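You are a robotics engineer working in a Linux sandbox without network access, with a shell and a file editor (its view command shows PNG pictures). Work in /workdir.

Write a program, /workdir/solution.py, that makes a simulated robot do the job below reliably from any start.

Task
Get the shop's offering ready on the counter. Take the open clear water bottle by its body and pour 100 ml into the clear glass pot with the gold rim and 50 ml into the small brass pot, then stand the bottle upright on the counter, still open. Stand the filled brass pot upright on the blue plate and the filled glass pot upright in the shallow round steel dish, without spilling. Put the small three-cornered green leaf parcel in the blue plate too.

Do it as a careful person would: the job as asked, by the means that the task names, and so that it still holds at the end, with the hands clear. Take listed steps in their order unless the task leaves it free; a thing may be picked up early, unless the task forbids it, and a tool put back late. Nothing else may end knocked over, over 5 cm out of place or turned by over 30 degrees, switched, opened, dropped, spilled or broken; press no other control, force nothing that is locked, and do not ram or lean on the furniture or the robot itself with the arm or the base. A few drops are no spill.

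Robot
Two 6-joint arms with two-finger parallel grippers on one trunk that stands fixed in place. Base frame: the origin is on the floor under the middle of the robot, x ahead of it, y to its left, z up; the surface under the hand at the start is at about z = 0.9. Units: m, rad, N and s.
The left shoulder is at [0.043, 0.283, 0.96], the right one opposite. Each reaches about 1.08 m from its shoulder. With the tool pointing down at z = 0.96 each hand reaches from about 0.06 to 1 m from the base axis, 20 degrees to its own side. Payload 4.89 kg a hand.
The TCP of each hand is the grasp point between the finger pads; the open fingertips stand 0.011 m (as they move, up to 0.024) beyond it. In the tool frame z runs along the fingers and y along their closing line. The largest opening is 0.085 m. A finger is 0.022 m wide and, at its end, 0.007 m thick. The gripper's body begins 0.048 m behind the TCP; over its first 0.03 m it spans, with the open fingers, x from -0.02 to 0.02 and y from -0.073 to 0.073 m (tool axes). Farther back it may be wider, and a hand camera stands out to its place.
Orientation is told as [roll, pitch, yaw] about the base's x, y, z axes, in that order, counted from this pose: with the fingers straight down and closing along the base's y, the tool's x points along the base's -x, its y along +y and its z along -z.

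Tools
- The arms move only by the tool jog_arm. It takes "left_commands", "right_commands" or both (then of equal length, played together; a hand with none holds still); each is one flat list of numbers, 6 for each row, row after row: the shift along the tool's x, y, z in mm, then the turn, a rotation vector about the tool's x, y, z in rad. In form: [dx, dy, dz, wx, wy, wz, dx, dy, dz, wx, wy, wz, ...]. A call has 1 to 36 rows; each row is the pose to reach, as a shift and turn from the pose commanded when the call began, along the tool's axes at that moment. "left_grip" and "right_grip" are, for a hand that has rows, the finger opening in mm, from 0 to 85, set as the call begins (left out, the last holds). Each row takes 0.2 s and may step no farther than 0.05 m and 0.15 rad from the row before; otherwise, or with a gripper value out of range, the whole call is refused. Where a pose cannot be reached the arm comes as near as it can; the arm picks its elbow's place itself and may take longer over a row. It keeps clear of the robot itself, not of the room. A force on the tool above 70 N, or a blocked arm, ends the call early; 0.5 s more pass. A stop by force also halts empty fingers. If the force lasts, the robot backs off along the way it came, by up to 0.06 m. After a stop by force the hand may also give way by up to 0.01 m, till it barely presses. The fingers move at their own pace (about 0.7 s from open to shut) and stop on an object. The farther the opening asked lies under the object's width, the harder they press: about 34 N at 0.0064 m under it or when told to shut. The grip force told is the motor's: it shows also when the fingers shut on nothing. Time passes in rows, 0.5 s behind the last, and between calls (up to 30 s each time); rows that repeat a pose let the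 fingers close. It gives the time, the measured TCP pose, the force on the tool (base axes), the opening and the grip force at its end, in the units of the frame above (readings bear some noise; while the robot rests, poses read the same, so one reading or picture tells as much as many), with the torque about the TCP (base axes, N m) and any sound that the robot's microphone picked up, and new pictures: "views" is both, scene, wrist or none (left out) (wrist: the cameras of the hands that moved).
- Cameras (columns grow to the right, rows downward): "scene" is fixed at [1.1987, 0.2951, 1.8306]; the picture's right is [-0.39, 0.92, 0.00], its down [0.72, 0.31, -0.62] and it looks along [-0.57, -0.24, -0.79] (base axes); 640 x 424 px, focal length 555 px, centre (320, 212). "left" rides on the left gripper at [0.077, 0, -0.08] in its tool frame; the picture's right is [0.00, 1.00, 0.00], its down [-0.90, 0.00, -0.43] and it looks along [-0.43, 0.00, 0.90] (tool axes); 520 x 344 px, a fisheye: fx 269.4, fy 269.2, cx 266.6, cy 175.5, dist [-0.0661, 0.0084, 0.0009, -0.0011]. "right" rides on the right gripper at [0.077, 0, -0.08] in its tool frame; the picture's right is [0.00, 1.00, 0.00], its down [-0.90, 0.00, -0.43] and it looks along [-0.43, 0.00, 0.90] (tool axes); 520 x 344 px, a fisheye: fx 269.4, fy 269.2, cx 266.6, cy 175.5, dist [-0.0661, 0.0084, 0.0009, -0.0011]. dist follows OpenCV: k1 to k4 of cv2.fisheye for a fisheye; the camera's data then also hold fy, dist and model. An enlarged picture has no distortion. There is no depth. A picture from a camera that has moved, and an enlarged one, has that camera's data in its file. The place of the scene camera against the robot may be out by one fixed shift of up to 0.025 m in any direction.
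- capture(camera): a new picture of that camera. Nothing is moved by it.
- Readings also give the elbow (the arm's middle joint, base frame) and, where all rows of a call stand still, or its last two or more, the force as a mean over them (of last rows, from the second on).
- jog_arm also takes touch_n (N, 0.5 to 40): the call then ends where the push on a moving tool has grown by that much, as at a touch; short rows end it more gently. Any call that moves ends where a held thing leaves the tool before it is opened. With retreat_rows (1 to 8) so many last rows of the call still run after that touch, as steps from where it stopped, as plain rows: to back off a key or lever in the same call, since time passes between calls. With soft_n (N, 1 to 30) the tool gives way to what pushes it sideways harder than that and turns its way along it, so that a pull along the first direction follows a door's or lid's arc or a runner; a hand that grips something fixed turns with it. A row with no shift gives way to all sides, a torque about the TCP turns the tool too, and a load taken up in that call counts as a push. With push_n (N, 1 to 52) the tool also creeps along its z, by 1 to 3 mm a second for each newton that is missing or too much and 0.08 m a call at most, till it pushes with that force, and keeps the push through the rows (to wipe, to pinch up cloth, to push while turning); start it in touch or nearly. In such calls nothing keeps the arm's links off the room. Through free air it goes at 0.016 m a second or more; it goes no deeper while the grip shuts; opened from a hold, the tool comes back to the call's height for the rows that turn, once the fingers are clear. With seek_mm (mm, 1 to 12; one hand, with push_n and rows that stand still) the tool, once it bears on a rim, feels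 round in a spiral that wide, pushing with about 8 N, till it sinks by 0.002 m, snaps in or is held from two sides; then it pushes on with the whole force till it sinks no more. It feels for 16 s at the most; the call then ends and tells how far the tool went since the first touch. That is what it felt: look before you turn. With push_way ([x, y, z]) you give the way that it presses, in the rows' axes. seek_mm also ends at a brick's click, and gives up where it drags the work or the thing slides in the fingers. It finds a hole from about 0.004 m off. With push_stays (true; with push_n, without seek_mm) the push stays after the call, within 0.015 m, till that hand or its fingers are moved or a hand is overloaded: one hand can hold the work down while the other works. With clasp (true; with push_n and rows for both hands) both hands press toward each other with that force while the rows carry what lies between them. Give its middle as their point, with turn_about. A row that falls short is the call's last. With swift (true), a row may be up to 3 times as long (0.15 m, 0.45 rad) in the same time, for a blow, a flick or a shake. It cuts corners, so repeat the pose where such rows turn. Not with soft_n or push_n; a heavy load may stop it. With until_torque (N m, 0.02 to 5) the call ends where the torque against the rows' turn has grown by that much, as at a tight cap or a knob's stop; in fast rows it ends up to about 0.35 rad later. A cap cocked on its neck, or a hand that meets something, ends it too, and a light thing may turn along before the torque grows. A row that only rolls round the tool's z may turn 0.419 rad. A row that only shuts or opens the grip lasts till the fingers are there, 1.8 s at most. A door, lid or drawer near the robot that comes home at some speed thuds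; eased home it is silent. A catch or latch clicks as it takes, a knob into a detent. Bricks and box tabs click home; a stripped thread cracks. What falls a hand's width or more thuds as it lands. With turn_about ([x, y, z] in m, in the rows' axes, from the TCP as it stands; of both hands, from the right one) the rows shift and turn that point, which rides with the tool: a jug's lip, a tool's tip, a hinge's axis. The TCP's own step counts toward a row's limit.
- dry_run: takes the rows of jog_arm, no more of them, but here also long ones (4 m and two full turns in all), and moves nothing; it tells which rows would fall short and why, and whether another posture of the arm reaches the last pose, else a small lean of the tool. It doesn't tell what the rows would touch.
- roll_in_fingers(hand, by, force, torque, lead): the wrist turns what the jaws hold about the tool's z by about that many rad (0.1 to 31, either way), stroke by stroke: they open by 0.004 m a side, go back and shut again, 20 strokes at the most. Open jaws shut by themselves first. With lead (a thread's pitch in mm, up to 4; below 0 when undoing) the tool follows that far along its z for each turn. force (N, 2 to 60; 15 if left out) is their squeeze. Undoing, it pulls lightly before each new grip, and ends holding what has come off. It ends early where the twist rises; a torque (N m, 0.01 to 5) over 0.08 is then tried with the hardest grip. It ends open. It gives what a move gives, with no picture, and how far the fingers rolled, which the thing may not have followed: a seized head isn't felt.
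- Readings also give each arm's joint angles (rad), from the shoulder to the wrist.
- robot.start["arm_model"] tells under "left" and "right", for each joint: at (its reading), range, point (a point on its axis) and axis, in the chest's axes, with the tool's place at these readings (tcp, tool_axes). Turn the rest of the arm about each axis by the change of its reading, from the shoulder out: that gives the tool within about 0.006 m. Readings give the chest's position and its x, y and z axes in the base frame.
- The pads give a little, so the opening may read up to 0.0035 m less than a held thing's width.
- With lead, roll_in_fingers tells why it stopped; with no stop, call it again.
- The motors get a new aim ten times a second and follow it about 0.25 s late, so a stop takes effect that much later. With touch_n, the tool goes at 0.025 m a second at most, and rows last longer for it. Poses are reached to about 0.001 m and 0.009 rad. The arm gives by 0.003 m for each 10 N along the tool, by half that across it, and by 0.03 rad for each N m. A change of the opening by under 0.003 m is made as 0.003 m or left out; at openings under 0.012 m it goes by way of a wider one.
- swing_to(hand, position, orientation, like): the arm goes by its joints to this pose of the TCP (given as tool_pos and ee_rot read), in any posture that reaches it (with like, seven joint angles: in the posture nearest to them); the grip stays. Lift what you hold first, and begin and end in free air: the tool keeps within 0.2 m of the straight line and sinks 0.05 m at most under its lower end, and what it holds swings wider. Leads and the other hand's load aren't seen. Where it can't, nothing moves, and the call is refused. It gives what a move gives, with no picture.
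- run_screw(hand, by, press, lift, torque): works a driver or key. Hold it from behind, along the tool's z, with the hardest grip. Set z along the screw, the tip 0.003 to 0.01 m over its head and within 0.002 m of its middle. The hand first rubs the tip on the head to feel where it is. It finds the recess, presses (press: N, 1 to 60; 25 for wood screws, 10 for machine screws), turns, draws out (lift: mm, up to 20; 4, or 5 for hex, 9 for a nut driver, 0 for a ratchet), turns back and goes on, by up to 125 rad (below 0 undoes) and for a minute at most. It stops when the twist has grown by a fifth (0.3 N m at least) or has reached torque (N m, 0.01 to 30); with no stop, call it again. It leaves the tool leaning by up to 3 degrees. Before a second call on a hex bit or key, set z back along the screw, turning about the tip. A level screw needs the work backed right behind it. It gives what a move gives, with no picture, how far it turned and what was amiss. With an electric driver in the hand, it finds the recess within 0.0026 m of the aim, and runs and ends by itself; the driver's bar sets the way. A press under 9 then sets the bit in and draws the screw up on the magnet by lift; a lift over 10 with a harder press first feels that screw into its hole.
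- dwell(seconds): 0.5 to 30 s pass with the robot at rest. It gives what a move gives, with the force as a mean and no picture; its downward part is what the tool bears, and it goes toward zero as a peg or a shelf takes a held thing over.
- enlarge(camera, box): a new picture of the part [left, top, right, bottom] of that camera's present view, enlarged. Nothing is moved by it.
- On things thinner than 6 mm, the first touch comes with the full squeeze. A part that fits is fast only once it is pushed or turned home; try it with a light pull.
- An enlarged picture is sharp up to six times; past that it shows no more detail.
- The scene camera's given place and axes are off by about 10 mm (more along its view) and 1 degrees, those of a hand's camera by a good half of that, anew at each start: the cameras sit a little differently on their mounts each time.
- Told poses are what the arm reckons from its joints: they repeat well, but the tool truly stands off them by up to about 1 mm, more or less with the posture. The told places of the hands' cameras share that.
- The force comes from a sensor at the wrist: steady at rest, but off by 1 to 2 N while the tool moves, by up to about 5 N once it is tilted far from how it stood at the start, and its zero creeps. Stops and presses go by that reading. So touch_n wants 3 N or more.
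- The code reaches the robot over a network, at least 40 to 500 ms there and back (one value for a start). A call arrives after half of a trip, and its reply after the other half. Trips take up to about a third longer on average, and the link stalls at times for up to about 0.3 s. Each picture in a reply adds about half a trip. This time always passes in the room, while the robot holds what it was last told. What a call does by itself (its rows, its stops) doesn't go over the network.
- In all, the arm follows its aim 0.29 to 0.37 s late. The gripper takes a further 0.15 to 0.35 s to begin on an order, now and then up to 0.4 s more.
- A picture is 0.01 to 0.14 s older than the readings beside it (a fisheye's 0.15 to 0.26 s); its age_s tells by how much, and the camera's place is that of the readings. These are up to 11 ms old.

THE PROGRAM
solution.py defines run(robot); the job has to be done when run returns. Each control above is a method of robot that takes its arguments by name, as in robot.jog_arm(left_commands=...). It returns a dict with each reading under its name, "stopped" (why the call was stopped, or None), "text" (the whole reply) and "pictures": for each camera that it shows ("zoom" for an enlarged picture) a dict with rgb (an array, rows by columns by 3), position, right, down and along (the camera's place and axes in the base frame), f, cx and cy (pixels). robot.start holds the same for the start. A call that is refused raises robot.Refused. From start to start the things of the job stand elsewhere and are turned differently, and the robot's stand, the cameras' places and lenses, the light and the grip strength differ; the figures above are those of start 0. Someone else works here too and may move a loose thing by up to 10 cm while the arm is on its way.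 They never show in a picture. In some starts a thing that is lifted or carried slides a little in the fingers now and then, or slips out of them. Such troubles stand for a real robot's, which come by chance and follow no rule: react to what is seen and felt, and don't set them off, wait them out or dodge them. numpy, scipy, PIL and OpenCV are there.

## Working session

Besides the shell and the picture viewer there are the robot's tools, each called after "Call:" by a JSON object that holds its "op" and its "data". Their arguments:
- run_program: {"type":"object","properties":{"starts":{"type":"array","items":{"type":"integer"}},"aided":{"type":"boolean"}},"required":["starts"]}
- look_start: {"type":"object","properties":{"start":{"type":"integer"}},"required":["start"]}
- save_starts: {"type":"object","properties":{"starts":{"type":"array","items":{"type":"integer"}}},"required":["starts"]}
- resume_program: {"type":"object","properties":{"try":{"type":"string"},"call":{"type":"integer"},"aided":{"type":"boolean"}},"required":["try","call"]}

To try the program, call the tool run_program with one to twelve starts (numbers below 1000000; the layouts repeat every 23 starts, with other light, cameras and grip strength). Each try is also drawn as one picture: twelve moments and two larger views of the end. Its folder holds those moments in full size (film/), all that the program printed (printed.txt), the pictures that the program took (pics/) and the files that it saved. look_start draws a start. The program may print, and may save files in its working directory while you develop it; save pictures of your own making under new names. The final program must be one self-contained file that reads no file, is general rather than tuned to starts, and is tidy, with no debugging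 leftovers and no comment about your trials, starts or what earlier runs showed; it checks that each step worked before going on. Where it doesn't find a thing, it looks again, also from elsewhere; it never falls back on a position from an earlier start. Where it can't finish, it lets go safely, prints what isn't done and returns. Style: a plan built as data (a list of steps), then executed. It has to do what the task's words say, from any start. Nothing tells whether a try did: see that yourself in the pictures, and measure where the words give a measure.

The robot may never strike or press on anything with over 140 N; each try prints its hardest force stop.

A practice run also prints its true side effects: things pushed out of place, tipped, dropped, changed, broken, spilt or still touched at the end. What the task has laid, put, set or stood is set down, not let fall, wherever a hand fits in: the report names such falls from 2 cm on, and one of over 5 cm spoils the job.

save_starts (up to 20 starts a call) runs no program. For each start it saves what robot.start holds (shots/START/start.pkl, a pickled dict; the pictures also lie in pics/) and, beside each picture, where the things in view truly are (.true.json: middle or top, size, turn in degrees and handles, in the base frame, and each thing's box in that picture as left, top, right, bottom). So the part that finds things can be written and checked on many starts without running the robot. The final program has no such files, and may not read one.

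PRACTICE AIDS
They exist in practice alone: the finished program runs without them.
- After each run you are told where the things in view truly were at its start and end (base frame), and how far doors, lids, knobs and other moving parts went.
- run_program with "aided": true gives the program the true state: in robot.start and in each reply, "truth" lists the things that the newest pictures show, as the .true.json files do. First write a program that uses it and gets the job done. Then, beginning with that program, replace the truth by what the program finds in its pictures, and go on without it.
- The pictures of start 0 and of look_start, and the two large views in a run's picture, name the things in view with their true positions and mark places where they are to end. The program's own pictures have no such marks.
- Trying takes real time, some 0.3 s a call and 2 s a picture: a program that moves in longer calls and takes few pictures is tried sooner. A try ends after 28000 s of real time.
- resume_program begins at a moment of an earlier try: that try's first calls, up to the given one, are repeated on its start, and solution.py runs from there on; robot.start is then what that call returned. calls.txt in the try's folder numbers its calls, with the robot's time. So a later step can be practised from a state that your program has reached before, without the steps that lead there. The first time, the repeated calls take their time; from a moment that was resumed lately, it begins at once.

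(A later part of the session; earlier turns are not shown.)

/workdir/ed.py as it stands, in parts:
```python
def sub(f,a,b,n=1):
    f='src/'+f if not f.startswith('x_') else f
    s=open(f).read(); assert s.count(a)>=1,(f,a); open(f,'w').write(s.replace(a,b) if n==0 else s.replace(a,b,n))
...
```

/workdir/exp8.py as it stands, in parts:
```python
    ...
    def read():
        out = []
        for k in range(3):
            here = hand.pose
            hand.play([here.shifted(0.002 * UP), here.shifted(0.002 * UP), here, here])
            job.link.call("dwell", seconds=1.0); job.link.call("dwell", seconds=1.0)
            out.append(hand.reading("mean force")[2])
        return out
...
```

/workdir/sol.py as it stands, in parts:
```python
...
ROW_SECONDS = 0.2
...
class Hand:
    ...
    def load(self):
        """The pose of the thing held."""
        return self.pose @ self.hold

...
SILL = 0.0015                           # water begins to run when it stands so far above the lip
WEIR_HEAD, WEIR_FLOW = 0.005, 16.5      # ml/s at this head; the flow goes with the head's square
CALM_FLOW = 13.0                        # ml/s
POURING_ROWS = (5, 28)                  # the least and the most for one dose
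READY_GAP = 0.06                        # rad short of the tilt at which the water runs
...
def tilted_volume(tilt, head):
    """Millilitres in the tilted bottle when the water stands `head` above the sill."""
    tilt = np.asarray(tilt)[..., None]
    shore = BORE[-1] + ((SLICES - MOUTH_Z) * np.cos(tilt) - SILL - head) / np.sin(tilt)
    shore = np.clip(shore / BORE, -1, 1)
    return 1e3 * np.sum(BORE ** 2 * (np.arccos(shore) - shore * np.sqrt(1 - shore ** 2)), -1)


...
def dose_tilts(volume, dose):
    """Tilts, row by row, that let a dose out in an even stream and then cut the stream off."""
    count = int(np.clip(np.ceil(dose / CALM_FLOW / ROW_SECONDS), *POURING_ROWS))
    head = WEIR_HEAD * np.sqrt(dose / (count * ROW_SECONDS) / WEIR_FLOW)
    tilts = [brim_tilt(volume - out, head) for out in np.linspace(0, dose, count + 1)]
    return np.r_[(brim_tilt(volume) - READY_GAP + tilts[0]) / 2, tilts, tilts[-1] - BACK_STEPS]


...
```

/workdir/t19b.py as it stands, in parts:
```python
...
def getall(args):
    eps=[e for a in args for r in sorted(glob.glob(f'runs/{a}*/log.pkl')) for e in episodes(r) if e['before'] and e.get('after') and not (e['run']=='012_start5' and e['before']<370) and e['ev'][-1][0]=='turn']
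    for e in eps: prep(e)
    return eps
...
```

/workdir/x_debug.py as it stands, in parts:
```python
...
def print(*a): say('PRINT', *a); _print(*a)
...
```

View /workdir/runs/019_start1023/film.png

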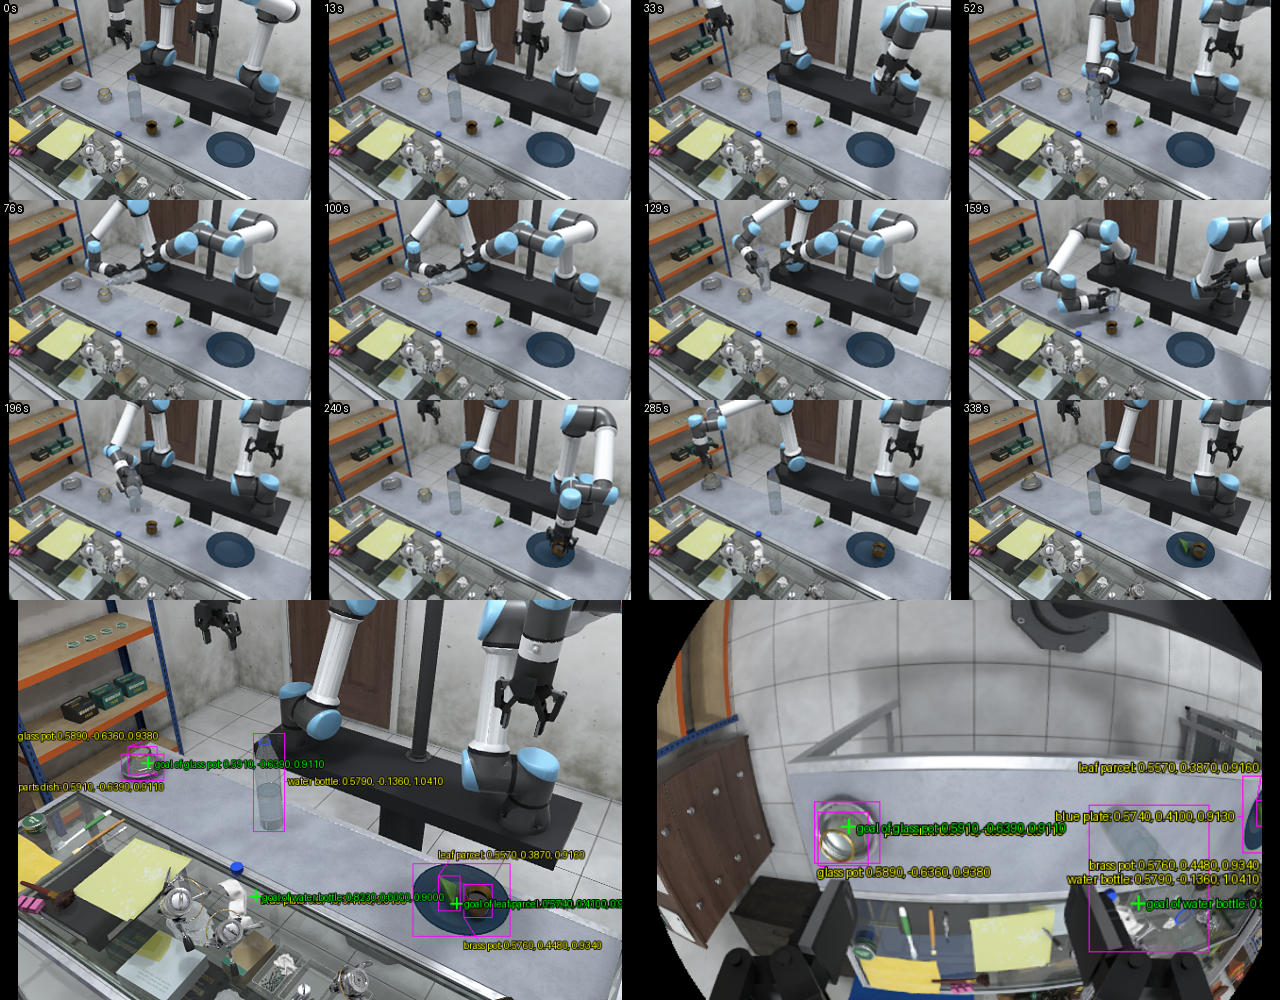

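```bash
cd /workdir && awk '$1>272' runs/019_start1023/log.txt | cut -c1-120; cat src/g_planner.py
```

```text
 272.8   lower True [ 0.5918 -0.5182  0.9746]
 272.8 LANDED glass pot slide 4.6
 272.8   see dish right q0.63 [1 0 0]  #243
 272.8   see dish scene q0.53 [2 0 0]  #244
 272.8   route right [ 0.59 -0.64  1.01] (3, np.float64(1.014))
 279.2   lower True [ 0.5907 -0.6356  0.9782]
 279.2 LANDED glass pot slide -0.4
 279.2   see dish right q0.59 [ 2 -1  0]  #248
 279.2   see dish scene q0.52 [1 0 0]  #249
 283.4   see glass pot right q1.00 [-1  2  0]  #252
 283.4   see glass pot scene q0.99 [-2  1  0]  #253
 283.4   see dish right q0.62 [0 1 0]  #254
 283.4   see dish scene q0.54 [1 1 0]  #255
 283.4 STEP put the parcel in the plate
 283.4   see parcel left q0.96 [0 0 0]  #256
 283.4   see parcel scene q0.92 [0 0 0]  #257
 283.4   see plate left q0.96 [0 0 0]  #258
 283.4   see plate scene q1.00 [0 0 0]  #259
 283.4   route right [ 0.4  -0.42  1.3 ] (3, np.float64(1.3))
 289.8   route left [0.52 0.11 0.98] (3, np.float64(1.3))
 295.9   see parcel left q0.80 [1 0 0]  #265
 295.9   see parcel right q0.87 [0 0 0]  #266
 304.2   lower False [0.5197 0.1138 0.9252]
 308.6 SEIZED left parcel 0.0365 24.9
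 308.6   see plate scene q1.00 [0 0 0]  #271
 308.6   see brass pot scene q0.83 [-1  0  0]  #272
 308.6   route left [0.54 0.24 0.94] (3, np.float64(0.944))
 312.1   see plate scene q1.00 [0 0 0]  #275
 312.1   route left [0.55 0.38 0.97] (3, np.float64(0.968))
 317.6   lower True [0.5548 0.3776 0.9405]
 317.6 LANDED parcel slide 11.5
 317.6   see plate left q0.65 [-1  0  0]  #279
 317.6   see plate scene q0.83 [1 0 0]  #280
 321.7   see parcel left q0.81 [-4  5  0]  #283
 321.7   see parcel scene q0.74 [-8  2  0]  #284
 321.7   see plate left q0.75 [-1  0  0]  #285
 321.7   see plate scene q0.96 [1 0 0]  #286
 321.7 STEP clear the hands and check the offering
 321.7   route left [0.4  0.42 1.3 ] (3, np.float64(1.3))
 327.5   see brass pot left q0.71 [1 0 0]  #290
 327.5   see brass pot scene q0.81 [0 0 0]  #291
 327.5   see plate left q0.96 [0 0 0]  #292
 327.5   see plate scene q1.00 [1 0 0]  #293
 330.6   see glass pot right q0.98 [0 1 0]  #296
 330.6   see glass pot scene q0.99 [-1  0  0]  #297
 330.6   see dish right q0.66 [-1  0  0]  #298
 330.6   see dish scene q0.55 [1 1 0]  #299
 333.8   see parcel left q0.78 [5 1 0]  #302
 333.8   see parcel scene q0.74 [-3 -2  0]  #303
 333.8   see plate left q0.96 [0 0 0]  #304
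 333.8   see plate scene q1.00 [1 0 0]  #305
 333.8   see bottle right q1.00 [0 0 0]  #306
 333.8   see bottle scene q1.00 [0 0 0]  #307
 337.7 PRINT Done
 337.7 REAL 727 CPU 40 PICS 180


# ---------------------------------------------------------------------------------------------
# Planning
# ---------------------------------------------------------------------------------------------

BOTTLE_DIP = np.radians(22)
BOTTLE_HOLD = Pose(GRIPS["bottle"].height * UP - 0.004 * X, tool_axes(0.0, BOTTLE_DIP)).inverse()
BOTTLE_APPROACH = 0.085
HOVER = 0.055
BEARINGS = np.arange(24) * np.pi / 12
LIFTS = (0.0, 0.03, 0.07, 0.12, 0.2, 0.3, 0.4)
SWINGS = (0.0, 0.1, -0.1, 0.2, -0.2)
NO_WAY = 1e3            # the cost of what cannot be done


def rest_pose(side):
    return Pose(np.array([0.40, 0.42 * SIDES[side], 1.30]), TOOL_DOWN)


def top_hold(name, yaw):
    """The pose of a thing in a hand that took it from above, turned by `yaw` against it."""
    return Pose(GRIPS[name].height * UP, tool_axes(yaw)).inverse()


def sampled(poses):
    """Poses along the straight ways from one pose to the next."""
    samples = [poses[0]]
    for start, goal in zip(poses, poses[1:]):
        distance, angle = start.gap(goal)
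        count = int(max(distance / 0.02, angle / 0.1)) + 1
        samples += start.toward(goal, np.arange(1, count + 1) / count)
    return samples


def segment_gap(point, start, end):
    share = np.clip((point - start) @ (end - start) / (length(end - start) ** 2 + 1e-9), 0, 1)
    return length(start + share * (end - start) - point)


class Stance(namedtuple("Stance", "bearing roll rise")):
    """A way to pour: where to, with which turn of the bottle in itself, and how much higher."""

    def bottle(self, rim, tilt):
        """The bottle's pose at a tilt. It stays low while its lip comes over the rim."""
        axes = turn(self.bearing * UP) @ turn(tilt * Y)
        leaning = min(tilt / 1.1, 1)
        over_foot = GRIPS["bottle"].carry + MOUTH_Z * np.cos(tilt) + 0.021 * np.sin(tilt)
        over_finger = (0.013 + (MOUTH_Z - GRIPS["bottle"].height - 0.018) * np.cos(tilt)
                       + (0.074 * abs(np.sin(self.roll)) - LIP[0]) * np.sin(tilt))
        drop = max(0.017, COUNTER_Z + max(over_foot, over_finger) - rim[2]) + self.rise * leaning
        short = 0.06 * np.sqrt(min(drop, 0.045)) + 0.12 * (1 - np.sin(np.pi / 2 * leaning))
        lip = rim - short * heading(self.bearing) + drop * UP
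        return Pose(lip - axes @ LIP, axes @ turn(self.roll * UP))


class Planner:
    """Chooses poses and ways that keep the arms and their loads clear of everything."""

    def __init__(self, hands, eyes):
        self.hands, self.eyes, self.places = hands, eyes, eyes.places
        self.near_edge = WORK_AREA[0]   # before this, the counter may end
        self.far_edge = WORK_AREA[1]    # beyond this, the counter may bear unknown things
        self.outline = None             # of what is surely the counter
        self.whim = 0.0                 # added at random to the costs, to get other plans
        self.random = np.random.default_rng(2)

    def other(self, hand):
        return next(other for other in self.hands.values() if other is not hand)

    def room(self, hand, poses, opening=None, load=None, ignore=(), avoid=None):
        """At each pose, the least gap to anything (below 0 if out of reach), and the strain."""
        joints, spheres = hand.model(poses, opening, load)
        margins = np.minimum(joints - JOINT_LOW, JOINT_HIGH - joints)
        x, y, z, radii = np.moveaxis(spheres, -1, 0)
        gaps = [np.hypot(x - MAST[0], y - MAST[1]) - 0.07 - radii,
                2 * (z - radii - COUNTER_Z)[:, PAD_SPHERES:ARM_SPHERES] + 0.005]
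        for name, place in self.places.items():
            if name not in ignore:
                kind = KINDS[name]
                gaps.append(outside(np.hypot(x - place.p[0], y - place.p[1]) - kind.radius,
                                    z - place.p[2] - kind.height) - radii)
        if avoid is not None:
            gaps.append(sphere_gaps(spheres, avoid)[:, None] - 0.02)
        gap = np.min([part.min(1) for part in gaps], 0)
        unknown = (outside(self.far_edge - x, z - COUNTER_Z - 0.11) - radii).min(1)
        strain = 2 * ramp(unknown, 0.02, -0.04) + np.sum(ramp(margins, 0.3, 0.0) ** 2, 1)
        if spheres.shape[1] > ARM_SPHERES:
            strain += ramp(x[:, 0], self.near_edge, self.near_edge - 0.1)
        return np.where(margins.min(1) > 0, gap, -1.0), np.nan_to_num(strain)

    def costs(self, hand, options, **situation):
        """The cost of each option, which is a list of poses; all lists are equally long."""
        gap, strain = self.room(hand, [pose for poses in options for pose in poses], **situation)
        gap, strain = gap.reshape(len(options), -1).min(1), strain.reshape(len(options), -1).max(1)
        return (3 * ramp(gap, 0.035, 0.0) ** 2 + strain + NO_WAY * (gap < 0.002)
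                + self.whim * self.random.random(len(options)))

    def route(self, hand, goal, ignore=()):
        """The corners of the best way to a pose, or None."""
        start = hand.pose
        situation = dict(ignore=ignore, avoid=self.other(hand).spheres())
        needed = np.clip(self.room(hand, [start, goal], **situation)[0].min() - 0.002, -0.02, 0.006)
        aside = unit(np.cross(UP, goal.p - start.p))
        turns = start.toward(goal, [0.5, 0.0, 1.0])
        if start.gap(goal)[1] > 1.5:
            turns.append(standing(np.zeros(3), np.pi) @ turns[0])
        ways = []
        for lift, swing, (rank, turned) in product(LIFTS, SWINGS, enumerate(turns)):
            z = (max if hand.held else min)(start.p[2], goal.p[2]) + lift
            halfway = Pose((start.p + goal.p) / 2 + swing * aside, turned.R)
            corners = [start, halfway, goal] if swing or rank else [start, goal]
            ways.append(((30 if hand.held else 1) * lift + 2 * abs(swing) + 0.05 * rank,
                         [corner.at_height(max(z, corner.p[2])) for corner in corners] + [goal]))
        best, least, refusals = None, NO_WAY, 0
        for cost, corners in sorted(ways, key=lambda way: way[0]):
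            if cost >= least or refusals > 8:
                break
            gap, strain = self.room(hand, sampled([start] + corners), **situation)
            cost += 3 * ramp(gap.min(), 0.035, 0.0) ** 2 + strain.max()
            if cost < least and gap.min() >= needed:
                if hand.can_follow(corners):
                    best, least = corners, cost
                else:
                    refusals += 1
        return best

    def lookout(self, hand, sights, avoid, best_dip):
        """Poses, best first, from which a hand's camera sees each target past its spheres."""
        points = np.concatenate([target.points for target, _ in sights])
        centre = (points.min(0) + points.max(0)) / 2
        scene = unit(self.eyes.view("scene").pose.p - centre)
        poses, costs = [], []
        for bearing, dip, distance in product(BEARINGS, (0.4, 0.6, 0.9, 1.2), (0.36, 0.48, 0.6)):
            ray = np.cos(dip) * heading(bearing) - np.sin(dip) * UP
            axes = tool_axes(bearing, dip + 0.25)
            pose = Pose(centre - distance * ray - axes @ self.eyes.rides[hand.side].p, axes)
            poses.append(pose)
            costs.append(2 * distance + 1.5 * abs(dip - best_dip) + abs(ray @ scene)
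                         + 0.5 * length(pose.p - hand.pose.p) + 4 * ramp(pose.p[2], 1.12, 1.0))
        costs = costs + self.costs(hand, [[pose] for pose in poses], avoid=avoid)
        for i in np.flatnonzero(costs < NO_WAY):
            view, own = self.eyes.view(hand.side, poses[i]), hand.spheres([poses[i]])
            costs[i] += sum(8 * (1 - target.share(view, np.r_[spheres, own]))
                            for target, spheres in sights)
        return [poses[i] for i in np.argsort(costs)[:4] if costs[i] < NO_WAY]

    def bottle_grasp(self, hand):
        """Cost and bearing of the best way to take the bottle."""
        grasps = [standing(self.places["bottle"].p, bearing) @ BOTTLE_HOLD.inverse()
                  for bearing in BEARINGS]
        options = [[grasp.shifted(-share * BOTTLE_APPROACH * heading(bearing))
                    for share in (0, 0.5, 1)] for grasp, bearing in zip(grasps, BEARINGS)]
        costs = self.costs(hand, options, opening=OPEN, ignore=["bottle"]) + self.awkward(hand, grasps)
        return costs.min(), BEARINGS[costs.argmin()]

    def awkward(self, hand, poses):
        """A small cost for pointing the tool elsewhere than away from the shoulder."""
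        shoulder = RIGHT_BASE * [1, -SIDES[hand.side], 1]
        return np.array([0.3 * wrapped(azimuth(pose.R @ [-1, 0, 1]) - azimuth(pose.p - shoulder)) ** 2
                         + length(pose.p - shoulder) for pose in poses])

    def stance(self, hand, hold, pot, volume, amount):
        """Cost and stance of the best way to pour.

        Best is the bottle lying on one finger, where its weight cannot turn it between the pads.
        """
        rim, grip = self.places[pot].apply(KINDS[pot].height * UP), hold.inverse()
        first, last = brim_tilt(volume), brim_tilt(volume - amount - 90)
        rolls = np.radians([90, -90, 82, -82, 70, -70])
        stances = [Stance(*values) for values in product(BEARINGS, rolls, (0.0, 0.008, 0.018))]
        options = [[stance.bottle(rim, tilt) @ grip for tilt in (0, 0.5, 1.0, first - 0.08, last)]
                   for stance in stances]
        costs = self.costs(hand, options, opening=np.mean(GRIPS["bottle"].widths), load=("bottle", hold),
                           ignore=["bottle", pot])
        costs += [15 * np.cos(stance.roll) + 80 * stance.rise for stance in stances]
        costs += self.awkward(hand, [poses[0] for poses in options])
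        if hand.held:
            costs += [0.2 * hand.pose.gap(poses[0])[1] for poses in options]
        return costs.min(), stances[costs.argmin()]

    def mark_counter(self):
        """Take the part of the counter that the things span for free of other things."""
        feet = np.concatenate([place.apply(circle(KINDS[name].radius / 2, 0, 12))
                               for name, place in self.places.items() if name != "parcel"])
        self.outline = cv2.convexHull(feet[:, :2].astype(np.float32))
        self.near_edge = min(place.p[0] for place in self.places.values())
        self.far_edge = max(place.p[0] for place in self.places.values()) + 0.04

    def bottle_spot(self, hand, ways):
        """Cost and pose of the best place to stand the bottle, far from the ways still to go."""
        spots = [spot for spot in level_grid(WORK_AREA, COUNTER_Z)[::12, ::12].reshape(-1, 3)
                 if cv2.pointPolygonTest(self.outline, tuple(spot[:2]), True) > 0.02]
        spots.append(hand.origin.p)
        yaw = azimuth(hand.load.R @ X)
        poses = [standing(spot, yaw + change) for spot in spots for change in (0, 0.5, -0.5, 1, -1)]
        grasps = [pose @ hand.hold.inverse() for pose in poses]
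        costs = self.costs(hand, [[grasp] for grasp in grasps], opening=OPEN)
        costs += self.costs(hand, [[grasp.shifted(-BOTTLE_APPROACH * pose.R @ X)] for grasp, pose
                                   in zip(grasps, poses)], opening=OPEN, load=(None, None))
        costs += [sum(8 * ramp(segment_gap(pose.p, *way), 0.24, 0.08) ** 2 for way in ways)
                  + 2 * length(grasp.p - hand.pose.p) for grasp, pose in zip(grasps, poses)]
        costs += self.awkward(hand, grasps)
        return costs.min(), poses[costs.argmin()]

    def seats(self, name, vessel):
        """The poses that a thing may take in the plate or the dish, each with a cost."""
        centre = self.places[vessel].at_height(FLOOR_Z).p
        if vessel == "dish":
            offsets = [np.zeros(3)]
        elif name == "parcel":
            offsets = [off * heading(way) for off in (0.03, 0.04, 0.05) for way in BEARINGS]
        else:
            offsets = 0.036 * heading(BEARINGS[::2])
        seats = [standing(centre + offset, yaw) for offset in offsets for yaw in BEARINGS]
        if name != "parcel":
            return seats, np.zeros(len(seats))
        spans = [length(seat.apply(KINDS[name].hull[:3]) - centre).max() for seat in seats]
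        return seats, 3 * ramp(np.array(spans), 0.06, 0.1)

    def seat(self, hand, name, hold, vessel):
        """Cost and pose of the best place for a thing that is held from above."""
        seats, costs = self.seats(name, vessel)
        tools = [seat @ hold.inverse() for seat in seats]
        costs += self.costs(hand, [[tool, tool.shifted(HOVER * UP)] for tool in tools],
                            opening=GRIPS[name].opening, load=(name, hold), ignore=[name, vessel])
        costs += self.awkward(hand, tools)
        parcel = hand.load if hand.held == "parcel" else self.places["parcel"]
        costs += [(8 if name == "parcel" else -8) * length(seat.p - parcel.p) for seat in seats]
        return costs.min(), seats[costs.argmin()]

    def gate(self, hand, vessel, axes):
        """The free place nearest to a vessel on the load's way to it; None if it is there."""
        centre, start = self.places[vessel].p, hand.origin.at_height(COUNTER_Z).p
        least = KINDS[vessel].radius + KINDS[hand.held].radius + 0.012
        for distance in np.arange(least, length(start - centre) - 0.03, 0.01):
            gate = Pose(centre + distance * unit(start - centre), axes)
            tool = gate @ hand.hold.inverse()
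            if self.room(hand, [tool], opening=GRIPS[hand.held].opening)[0][0] > 0.005:
                return gate
        return None

    def top_grasp(self, hand, name):
        """Cost and hold of the best way to take a thing from above."""
        holds = [top_hold(name, yaw) for yaw in ((0, np.pi) if name == "parcel" else BEARINGS)]
        grasps = [self.places[name] @ hold.inverse() for hold in holds]
        beneath = [vessel for vessel in ("plate", "dish") if self.lies_in(name, vessel)]
        costs = self.costs(hand, [[grasp, grasp.shifted(HOVER * UP)] for grasp in grasps],
                           opening=GRIPS[name].opening, ignore=[name, *beneath])
        costs += self.awkward(hand, grasps)
        return costs.min(), holds[costs.argmin()]

    def lies_in(self, name, vessel, within=None):
        gap = length((self.places[name].p - self.places[vessel].p)[:2])
        return gap < (within or KINDS[vessel].radius)
```

```bash
cd /workdir && cat > t45.py <<'E'
# fit the flow law to open-loop doses (runs 019+)
import sys,glob,pickle
from sol import *
ag=np.linspace(.8,2,600); B=tilted_volume(ag,0.); F=tilted_volume(ag,.005)
eps=[]
for a in sys.argv[1:]:
  for r in sorted(glob.glob(f'runs/{a}*/log.pkl')):
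    vol=None; ep=None
    for e in pickle.load(open(r,'rb')):
        if e[0]=='volume':
            if ep and ep['V'] and e[1]: ep['d']=ep['V']-e[1]; eps.append(ep)
            ep=None; vol=e[1]
        elif e[0]=='dose': ep=dict(run=r.split('/')[1],V=vol,asif=e[1],dose=e[2],t=e[3])
runs=sorted({e['run'] for e in eps}); n=len(eps)
def sim(ep,off,rate,power,t0,c):
    t=ep['t']; T=.2*np.arange(len(t)); T[2:]+=t0*np.linspace(.2,1,len(t)-2).clip(0,1)*0+t0; ts=np.linspace(0,T[-4],150); dt=ts[1]; a=np.interp(ts,T,t); V=ep['V']
    for b,f in zip(np.interp(a,ag,B).tolist(),np.interp(a,ag,F).tolist()): V-=dt*rate*(max(V+off-b,0)/(f-b))**power
    return ep['V']-V+c
for name,pri in dict(rate=[5,.01,.001,.01,10],t0=[5,.01,.4,.01,10],const=[5,.01,.001,4,10],power=[5,.6,.001,.01,10],all=[5,.4,.3,3,10],fixed=[.1,.01,.001,4,10],none=[.1,.01,.001,.01,.1]).items():
    def res(x):
        o=[]
        for k,ep in enumerate(eps):
            off=x[4]+x[5+runs.index(ep['run'])]; p=sim(ep,off,*x[:4]); s=(sim(ep,off+4,*x[:4])-p)/4
            o.append((p-ep['d'])/np.hypot(1.5,5*s))
        return np.r_[o,x[5:]/6,(x[:5]-[16.5,2,0,0,0])/pri]
    r=least_squares(res,np.r_[16.5,2,0,0,0,np.zeros(len(runs))],loss='soft_l1',f_scale=2,x_scale=np.r_[1,.1,.1,1,[3]*(1+len(runs))])
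    print(name,'rate,power,t0,const,off',r.x[:5].round(2),'cost',round(r.cost,1),'n',n,'runs sd',r.x[5:].std().round(1))
for run in runs: print(run,' '.join(f"{e['dose']:.0f}:{e['d']-e['dose']:+.0f}" for e in eps if e['run']==run))
E
python3 t45.py 019
```

```text
rate rate,power,t0,const,off [14.47  2.    0.    0.   -0.8 ] cost 12.7 n 22 runs sd 2.4
t0 rate,power,t0,const,off [13.8   2.    0.31  0.   -2.61] cost 10.8 n 22 runs sd 2.5
const rate,power,t0,const,off [15.68  2.    0.    2.82 -9.01] cost 10.3 n 22 runs sd 2.6
power rate,power,t0,const,off [14.41  2.06  0.    0.   -0.46] cost 12.7 n 22 runs sd 2.4
all rate,power,t0,const,off [15.2   2.3   0.1   2.68 -7.07] cost 9.9 n 22 runs sd 2.6
fixed rate,power,t0,const,off [ 16.5    2.     0.     2.92 -10.68] cost 10.3 n 22 runs sd 2.6
none rate,power,t0,const,off [16.49  2.    0.    0.   -0.  ] cost 14.0 n 22 runs sd 2.4
019_start1021 72:-9 26:-2 11:+1 33:-1 14:+2
019_start1022 72:-5 24:-10 15:+2 33:-4 17:+2 3:+2
019_start1023 72:-5 24:+2 7:+3 33:-2 15:+3
019_start1024 72:-11 27:-3 12:+1 33:+7 9:-2 3:+3
```

```bash
cd /workdir && cat > /tmp/e2.py <<'E'
import sys; sys.path.insert(0,'/workdir')
from ed import *
sub('e_water.py','0.005, 16.5 ','0.005, 13.6 ')
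sub('e_water.py','''POURING_ROWS =''','''RUN_ON = 0.3                            # seconds for which the stream outlasts its rows
POURING_ROWS =''')
sub('e_water.py','''    count = int(np.clip(np.ceil(dose / CALM_FLOW / ROW_SECONDS), *POURING_ROWS))
    head = WEIR_HEAD * np.sqrt(dose / (count * ROW_SECONDS) / WEIR_FLOW)
''','''    count = int(np.clip(np.ceil(dose / CALM_FLOW / ROW_SECONDS), *POURING_ROWS))
    head = WEIR_HEAD * np.sqrt(dose / (count * ROW_SECONDS + RUN_ON) / WEIR_FLOW)
''')
E
python3 /tmp/e2.py; sh build.sh; cat src/c_vision.py; awk 'length>100{print FILENAME": "FNR": "length}' src/*.py; python3 - <<'E'
import ast,re,collections
s=open('/workdir/sol.py').read(); t=ast.parse(s)
words=collections.Counter(re.findall(r'[A-Za-z_]\w*',re.sub(r'#.*|""".*?"""','',re.sub(r'(?s)""".*?"""','',s))))
names=set()
for n in ast.walk(t):
    if isinstance(n,(ast.FunctionDef,ast.ClassDef)): names.add(n.name)
    if isinstance(n,ast.Name) and isinstance(n.ctx,ast.Store): names.add(n.id)
    if isinstance(n,ast.Attribute) and isinstance(n.ctx,ast.Store): names.add(n.attr)
    if isinstance(n,ast.alias): names.add(n.asname or n.name)
    if isinstance(n,ast.arg): names.add(n.arg)
print([n for n in names if words[n]<2])
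for f in ast.walk(t):
    if isinstance(f,ast.FunctionDef):
        st={n.id for n in ast.walk(f) if isinstance(n,ast.Name) and isinstance(n.ctx,ast.Store)}|{a.arg for a in f.args.args}
        ld={n.id for n in ast.walk(f) if isinstance(n,ast.Name) and isinstance(n.ctx,ast.Load)}
        if st-ld-{'_'}: print(f.name,st-ld-{'_'})
E
```

```text
# ---------------------------------------------------------------------------------------------
# Pictures
# ---------------------------------------------------------------------------------------------

WORK_AREA = (0.34, 0.90, -0.78, 0.78)       # x and y limits of the search
GRID = 0.002
Fit = namedtuple("Fit", "pose quality")


class Picture:
    """A picture with its camera; `mounts` holds each camera's correction of its told pose."""

    def __init__(self, camera, data, mounts):
        self.camera, self.data, self.mounts = camera, data, mounts
        self.rgb = np.asarray(data["rgb"], np.float32)
        axes = np.array([data["right"], data["down"], data["along"]], float).T
        self.told = Pose(np.array(data["position"], float), Rotation.from_matrix(axes).as_matrix())
        self.tints = {}

    @property
    def pose(self):
        return self.told @ self.mounts[self.camera]

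    def project(self, points):
        """Pixel indices (column, row) of points in the base frame."""
        data = self.data
        local = self.pose.inverse().apply(points)
        if data.get("model") == "fisheye":
            off = np.maximum(length(local[..., :2]), 1e-9)
            angle = np.minimum(np.arctan2(off, local[..., 2]), 1.4)
            scale = angle * np.polyval([*data["dist"][::-1], 1.0], angle ** 2) / off
        else:
            scale = 1 / np.maximum(local[..., 2], 1e-3)
        focal = np.array([data["f"], data.get("fy", data["f"])])
        return local[..., :2] * scale[..., None] * focal + [data["cx"] - 0.5, data["cy"] - 0.5]

    def shows(self, points, border=2):
        pixels = self.project(points)
        size = np.array(self.rgb.shape[1::-1])
        return np.all((pixels >= border) & (pixels <= size - 1 - border), -1)

    def pixels_per_metre(self, point):
        steps = self.project(point + 1e-3 * np.eye(3)) - self.project(point)
        return np.linalg.norm(steps, 2) * 1e3

    def tint(self, kind):
        """How well each pixel has the colour of a kind, from 0 to 1."""
        if kind.tint not in self.tints:
            hue, saturation, value = cv2.split(cv2.cvtColor(
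                cv2.GaussianBlur(self.rgb, (0, 0), 0.6), cv2.COLOR_RGB2HSV))
            wanted, tolerance, least = kind.tint
            off = np.abs((hue - wanted + 180) % 360 - 180)
            self.tints[kind.tint] = (ramp(off, 1.5 * tolerance, 0.75 * tolerance)
                                     * ramp(saturation, 0.5 * least, 1.25 * least)
                                     * ramp(value, 10, 22)).astype(np.float32)
        return self.tints[kind.tint]

    @cached_property
    def slopes(self):
        smooth = cv2.GaussianBlur(self.rgb, (0, 0), 1.0)
        return [cv2.Sobel(smooth, -1, dx, 1 - dx) / 8 for dx in (1, 0)]

    def edge_share(self, loops, faint):
        """For each loop of points, the share of it along which runs an edge that is not faint."""
        pixels = self.project(loops)
        along = unit(np.roll(pixels, -1, 1) - np.roll(pixels, 1, 1))[..., None]
        right, down = (sample(slope, pixels) for slope in self.slopes)
        across = length(right * along[:, :, 1] - down * along[:, :, 0])
        beside = length(right * along[:, :, 0] + down * along[:, :, 1])
        plain = across ** 2 / (across ** 2 + 9 * beside ** 2 + faint ** 2)
        return np.mean(plain * self.shows(loops), 1)


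def sample(image, pixels):
    pixels = pixels.astype(np.float32)
    return cv2.remap(image, pixels[..., 0], pixels[..., 1], cv2.INTER_LINEAR,
                     borderMode=cv2.BORDER_REPLICATE)


def level_grid(area, z):
    xs, ys = np.arange(area[0], area[1], GRID), np.arange(area[2], area[3], GRID)
    return np.stack(np.broadcast_arrays(xs[:, None], ys[None, :], z), -1)


def ring_mean(image, inner, outer, order=0):
    """Mean over a ring round each grid cell; order 2 keeps the radial part of a direction field."""
    reach = int(outer / GRID) + 1
    x, y = np.mgrid[-reach:reach + 1, -reach:reach + 1] * GRID
    ring = (np.hypot(x, y) >= inner) & (np.hypot(x, y) <= outer)
    kernel = ring * np.exp(-1j * order * np.arctan2(y, x)) / ring.sum()
    mean = cv2.filter2D(np.real(image).astype(np.float32), -1, kernel.real)
    if order:
        mean -= cv2.filter2D(np.imag(image).astype(np.float32), -1, kernel.imag)
    return mean


def likeness(picture, name, grid):
    """How much each cell of a level grid looks like the middle of a thing's mark."""
    kind = KINDS[name]
    radius = kind.mark[0]
    pixels, shown = picture.project(grid), picture.shows(grid)
    blur = 0.4 * GRID * picture.pixels_per_metre(grid.mean((0, 1)))

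    def flat(image):
        return sample(cv2.GaussianBlur(image, (0, 0), blur), pixels)

    if kind.tint is None:
        slope_x, slope_y = np.gradient(np.log(flat(picture.rgb.mean(2)) + 20))
        slope = (slope_x + 1j * slope_y) * shown
        edges = slope ** 2 / (np.abs(slope) ** 2 + 0.04 ** 2)
        plate = flat(picture.tint(KINDS["plate"]))
        return (ring_mean(edges, radius - 0.008, radius + 0.002, 2)
                - ring_mean(plate, radius, radius + 0.02))
    tint = flat(picture.tint(kind)) * shown
    if kind.band:
        half = max(kind.band, 0.002)
        return (ring_mean(tint, radius - half, radius + half) - ring_mean(tint, 0, 0.55 * radius)
                - ring_mean(tint, radius + 2.5 * half, radius + 5 * half))
    inner = 0.65 * radius if name == "plate" else 0.0
    outer = 1.15 * radius if name == "plate" else kind.radius + 0.004
    return ring_mean(tint, inner, 0.95 * radius) - ring_mean(tint, outer, outer + 0.015)


def candidates(pictures, name, area, foot_z=COUNTER_Z, slack=0.0, count=3):
    """Likely places of a thing, best first; the pictures may disagree by `slack`."""
    kind = KINDS[name]
    grid = level_grid(np.add(area, (kind.radius + 0.02) * np.array([-1, 1, -1, 1])),
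                      foot_z + kind.mark[1])
    scores = [np.maximum(likeness(picture, name, grid), 0) for picture in pictures]
    spread = 2 * int(slack / GRID) + 1
    total = np.mean([maximum_filter(score, spread) + 0.2 * score for score in scores], 0)
    total *= np.all((grid[..., :2] >= area[::2]) & (grid[..., :2] <= area[1::2]), -1)
    places = []
    while len(places) < count and total.max() > 0.04:
        best = grid.reshape(-1, 3)[total.argmax()]
        places.append(best - kind.middle)
        total[length(grid - best) < kind.mark[0] + 2 * slack] = 0
    return places


def outline(picture, kind, pose):
    """Points of a thing's outline, in its own frame, and their outward normals in the picture."""
    if kind.band:
        middle = circle(*kind.mark, 60)
        sight = middle - pose.inverse().apply(picture.pose.p)
        radial = unit(middle * [1, 1, 0])
        across = unit(np.cross(np.cross(UP, radial), sight))
        across *= np.sign(np.sum(across * radial, -1))[:, None]
        outward = np.concatenate([across, -across])
        points = np.concatenate([middle, middle]) + kind.band * outward
        ahead = picture.project(pose.apply(points + 1e-4 * outward))
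        return points, unit(ahead - picture.project(pose.apply(points)))
    pixels = picture.project(pose.apply(kind.hull))
    corners = cv2.convexHull(pixels.astype(np.float32), returnPoints=False).ravel()
    points, normals = [], []
    for a, b in zip(corners, np.roll(corners, -1)):
        start, side = kind.hull[a], kind.hull[b] - kind.hull[a]
        along = unit(pixels[b] - pixels[a])
        if kind.round:
            shares = [0.5] if length(side) < 0.2 * kind.radius else []
        else:
            shares = np.arange(0.003, length(side) - 0.002, 0.003) / length(side)
        points += [start + share * side for share in shares]
        normals += [[along[1], -along[0]]] * len(shares)
    return np.reshape(points, (-1, 3)), np.reshape(normals, (-1, 2))


def edge_offsets(picture, kind, pixels, normals, reach):
    """Along each normal: how far off the thing's edge is (pixels), and how plain it is (0 to 1)."""
    steps = np.arange(-np.ceil(reach) - 4, np.ceil(reach) + 4.1, 0.5)
    lines = pixels[:, None] + steps[None, :, None] * normals[:, None]
    colours = sample(cv2.GaussianBlur(picture.rgb, (0, 0), 0.7), lines)
    contrast = length(gaussian_filter1d(colours, 2, axis=1, order=1))
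    if kind.tint is None:
        plain = ramp(contrast, 0, 8)
    else:
        plain = -7.5 * gaussian_filter1d(sample(picture.tint(kind), lines), 3, axis=1, order=1)
    rows = np.arange(len(pixels))
    best = np.argmax(plain * ramp(np.abs(steps), 2.5 * reach, 0) * (np.abs(steps) <= reach), 1)
    weights = contrast ** 4 * (np.abs(steps - steps[best, None]) <= 2) + 1e-9
    return weights @ steps / weights.sum(1), np.clip(plain[rows, best], 0, 1)


def fit_outline(picture, kind, guess, reaches=(8, 4, 2, 1, 1)):
    """Move a thing until its outline lies on the picture's edges; reaches are in millimetres."""
    pose, quality = guess, 0.0
    scale = picture.pixels_per_metre(guess.apply(kind.middle))
    ray = unit(guess.apply(kind.middle) - picture.pose.p)
    aside = unit(np.cross(ray, picture.pose.R @ Y))
    ways = np.array([aside, np.cross(ray, aside), ray])
    free = np.array([True, True, kind.range_error < 0.1, not kind.round])

    def moved(change):
        full = np.zeros(4)
        full[free] = change
        return Pose(pose.p + full[:3] @ ways, turn(20 * full[3] * UP) @ pose.R)

    for reach in reaches:
        points, normals = outline(picture, kind, pose)
        shown = picture.shows(pose.apply(points))
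        if shown.sum() < 12:
            return Fit(pose, 0.0)
        points, normals = points[shown], normals[shown]
        pixels = picture.project(pose.apply(points))
        offsets, plain = edge_offsets(picture, kind, pixels, normals, max(reach * scale / 1e3, 2.5))
        edges = pixels + offsets[:, None] * normals

        def misses(change):
            return np.sum((picture.project(moved(change).apply(points)) - edges) * normals, -1)

        change = least_squares(lambda c: np.r_[misses(c) * plain, c * 30], np.zeros(free.sum()),
                               loss="cauchy", f_scale=max(0.15 * reach * scale / 1e3, 0.7),
                               x_scale=1e-3, max_nfev=15).x
        close = np.abs(misses(change)) < max(0.0007 * scale, 1.2)
        quality = np.sum(close & (plain > 0.3)) / len(shown)
        pose = moved(change)
    return Fit(pose, quality)


def fit_creases(picture, kind, guess, reach):
    """Shift a thing on its level until its circular edges lie on the picture's."""
    loops = [circle(*crease, 48) for crease in kind.creases]
    for steps in (np.arange(-reach, reach, 0.0012), np.arange(-4, 5) * 0.0003):
        places = guess.p + np.array(list(product(steps, steps, [0.0])))
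        shares = np.mean([picture.edge_share(places[:, None] + loop, 3.0) for loop in loops], 0)
        guess = standing(places[shares.argmax()])
    return Fit(guess, shares.max())


def overlap(picture, kind, pose):
    """How well a solid thing covers its colour in the picture, from 0 to 1."""
    tint = picture.tint(kind)
    corners = cv2.convexHull(picture.project(pose.apply(kind.hull)).astype(np.int32))
    mask = cv2.fillConvexPoly(np.zeros_like(tint), corners, 1.0)
    return np.sum(mask * tint) / (np.sum(np.maximum(mask, tint)) + 1)


def fit_parcel(picture, place):
    """Fit the parcel, either face up. On a slope its outline fits badly, and its colour counts."""
    kind, fits = KINDS["parcel"], []
    for side in (kind, replace(kind, hull=PARCEL * [-1, 1, 1])):
        guesses = [standing(place, yaw) @ standing(-side.hull[:3].mean(0))
                   for yaw in np.arange(24) * np.pi / 12]
        for guess in sorted(guesses, key=lambda guess: -overlap(picture, side, guess))[:3]:
            pose, quality = fit_outline(picture, side, guess)
            cover = overlap(picture, side, pose)
            fits.append((quality + 2 * cover, Fit(pose, max(quality, cover - 0.1))))
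    return max(fits, key=lambda fit: fit[0])[1]


def detect(picture, name, near, reach):
    """The best fit of a thing within `reach` of a place in an enlarged picture."""
    kind = KINDS[name]
    if kind.creases:
        return fit_creases(picture, kind, standing(near), reach + 0.012)
    area = (near[0] - reach, near[0] + reach, near[1] - reach, near[1] + reach)
    places = candidates([picture], name, area, near[2], count=2) + [near]
    if name == "parcel":
        return fit_parcel(picture, places[0])
    return max((fit_outline(picture, kind, standing(place)) for place in places),
               key=lambda fit: fit.quality)


def match_ring(picture, guesses):
    """The middle of the bottle's ring and how plain it is, from guesses at the bottle's pose."""
    kind = KINDS["bottle"]
    scale = picture.pixels_per_metre(guesses[0].apply(kind.middle))
    fine, coarse = (cv2.GaussianBlur(picture.tint(kind), (0, 0), blur * scale)
                    for blur in (0.001, 0.004))

    def best(rings):
        scores = sample(fine - coarse, picture.project(rings)).mean(1)
        return rings[scores.argmax()], scores.max()

    ring, _ = best(np.array([guess.apply(circle(*kind.mark, 32)) for guess in guesses]))
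    steps = np.arange(-16, 17) * 0.00025
    shifts = np.array(list(product(steps, steps, [0.0]))) @ picture.pose.R.T
    ring, quality = best(ring + shifts[:, None])
    return ring.mean(0), quality

src/d_arms.py: 130: 101
src/d_arms.py: 212: 101
src/f_eyes.py: 112: 105
src/f_eyes.py: 165: 103
src/g_planner.py: 154: 103
src/g_planner.py: 160: 102
src/g_planner.py: 174: 105
src/h_job.py: 15: 102
src/h_job.py: 196: 107
src/h_job.py: 197: 101
src/h_job.py: 311: 101
src/h_job.py: 319: 102
src/h_job.py: 333: 103
src/h_job.py: 409: 107
src/h_job.py: 410: 108
['map_coordinates', '__matmul__', 'run']
awkward {'self'}
choose {'self'}
carrying {'self'}
land {'self'}
draw_back {'self'}
tilt {'self'}
```

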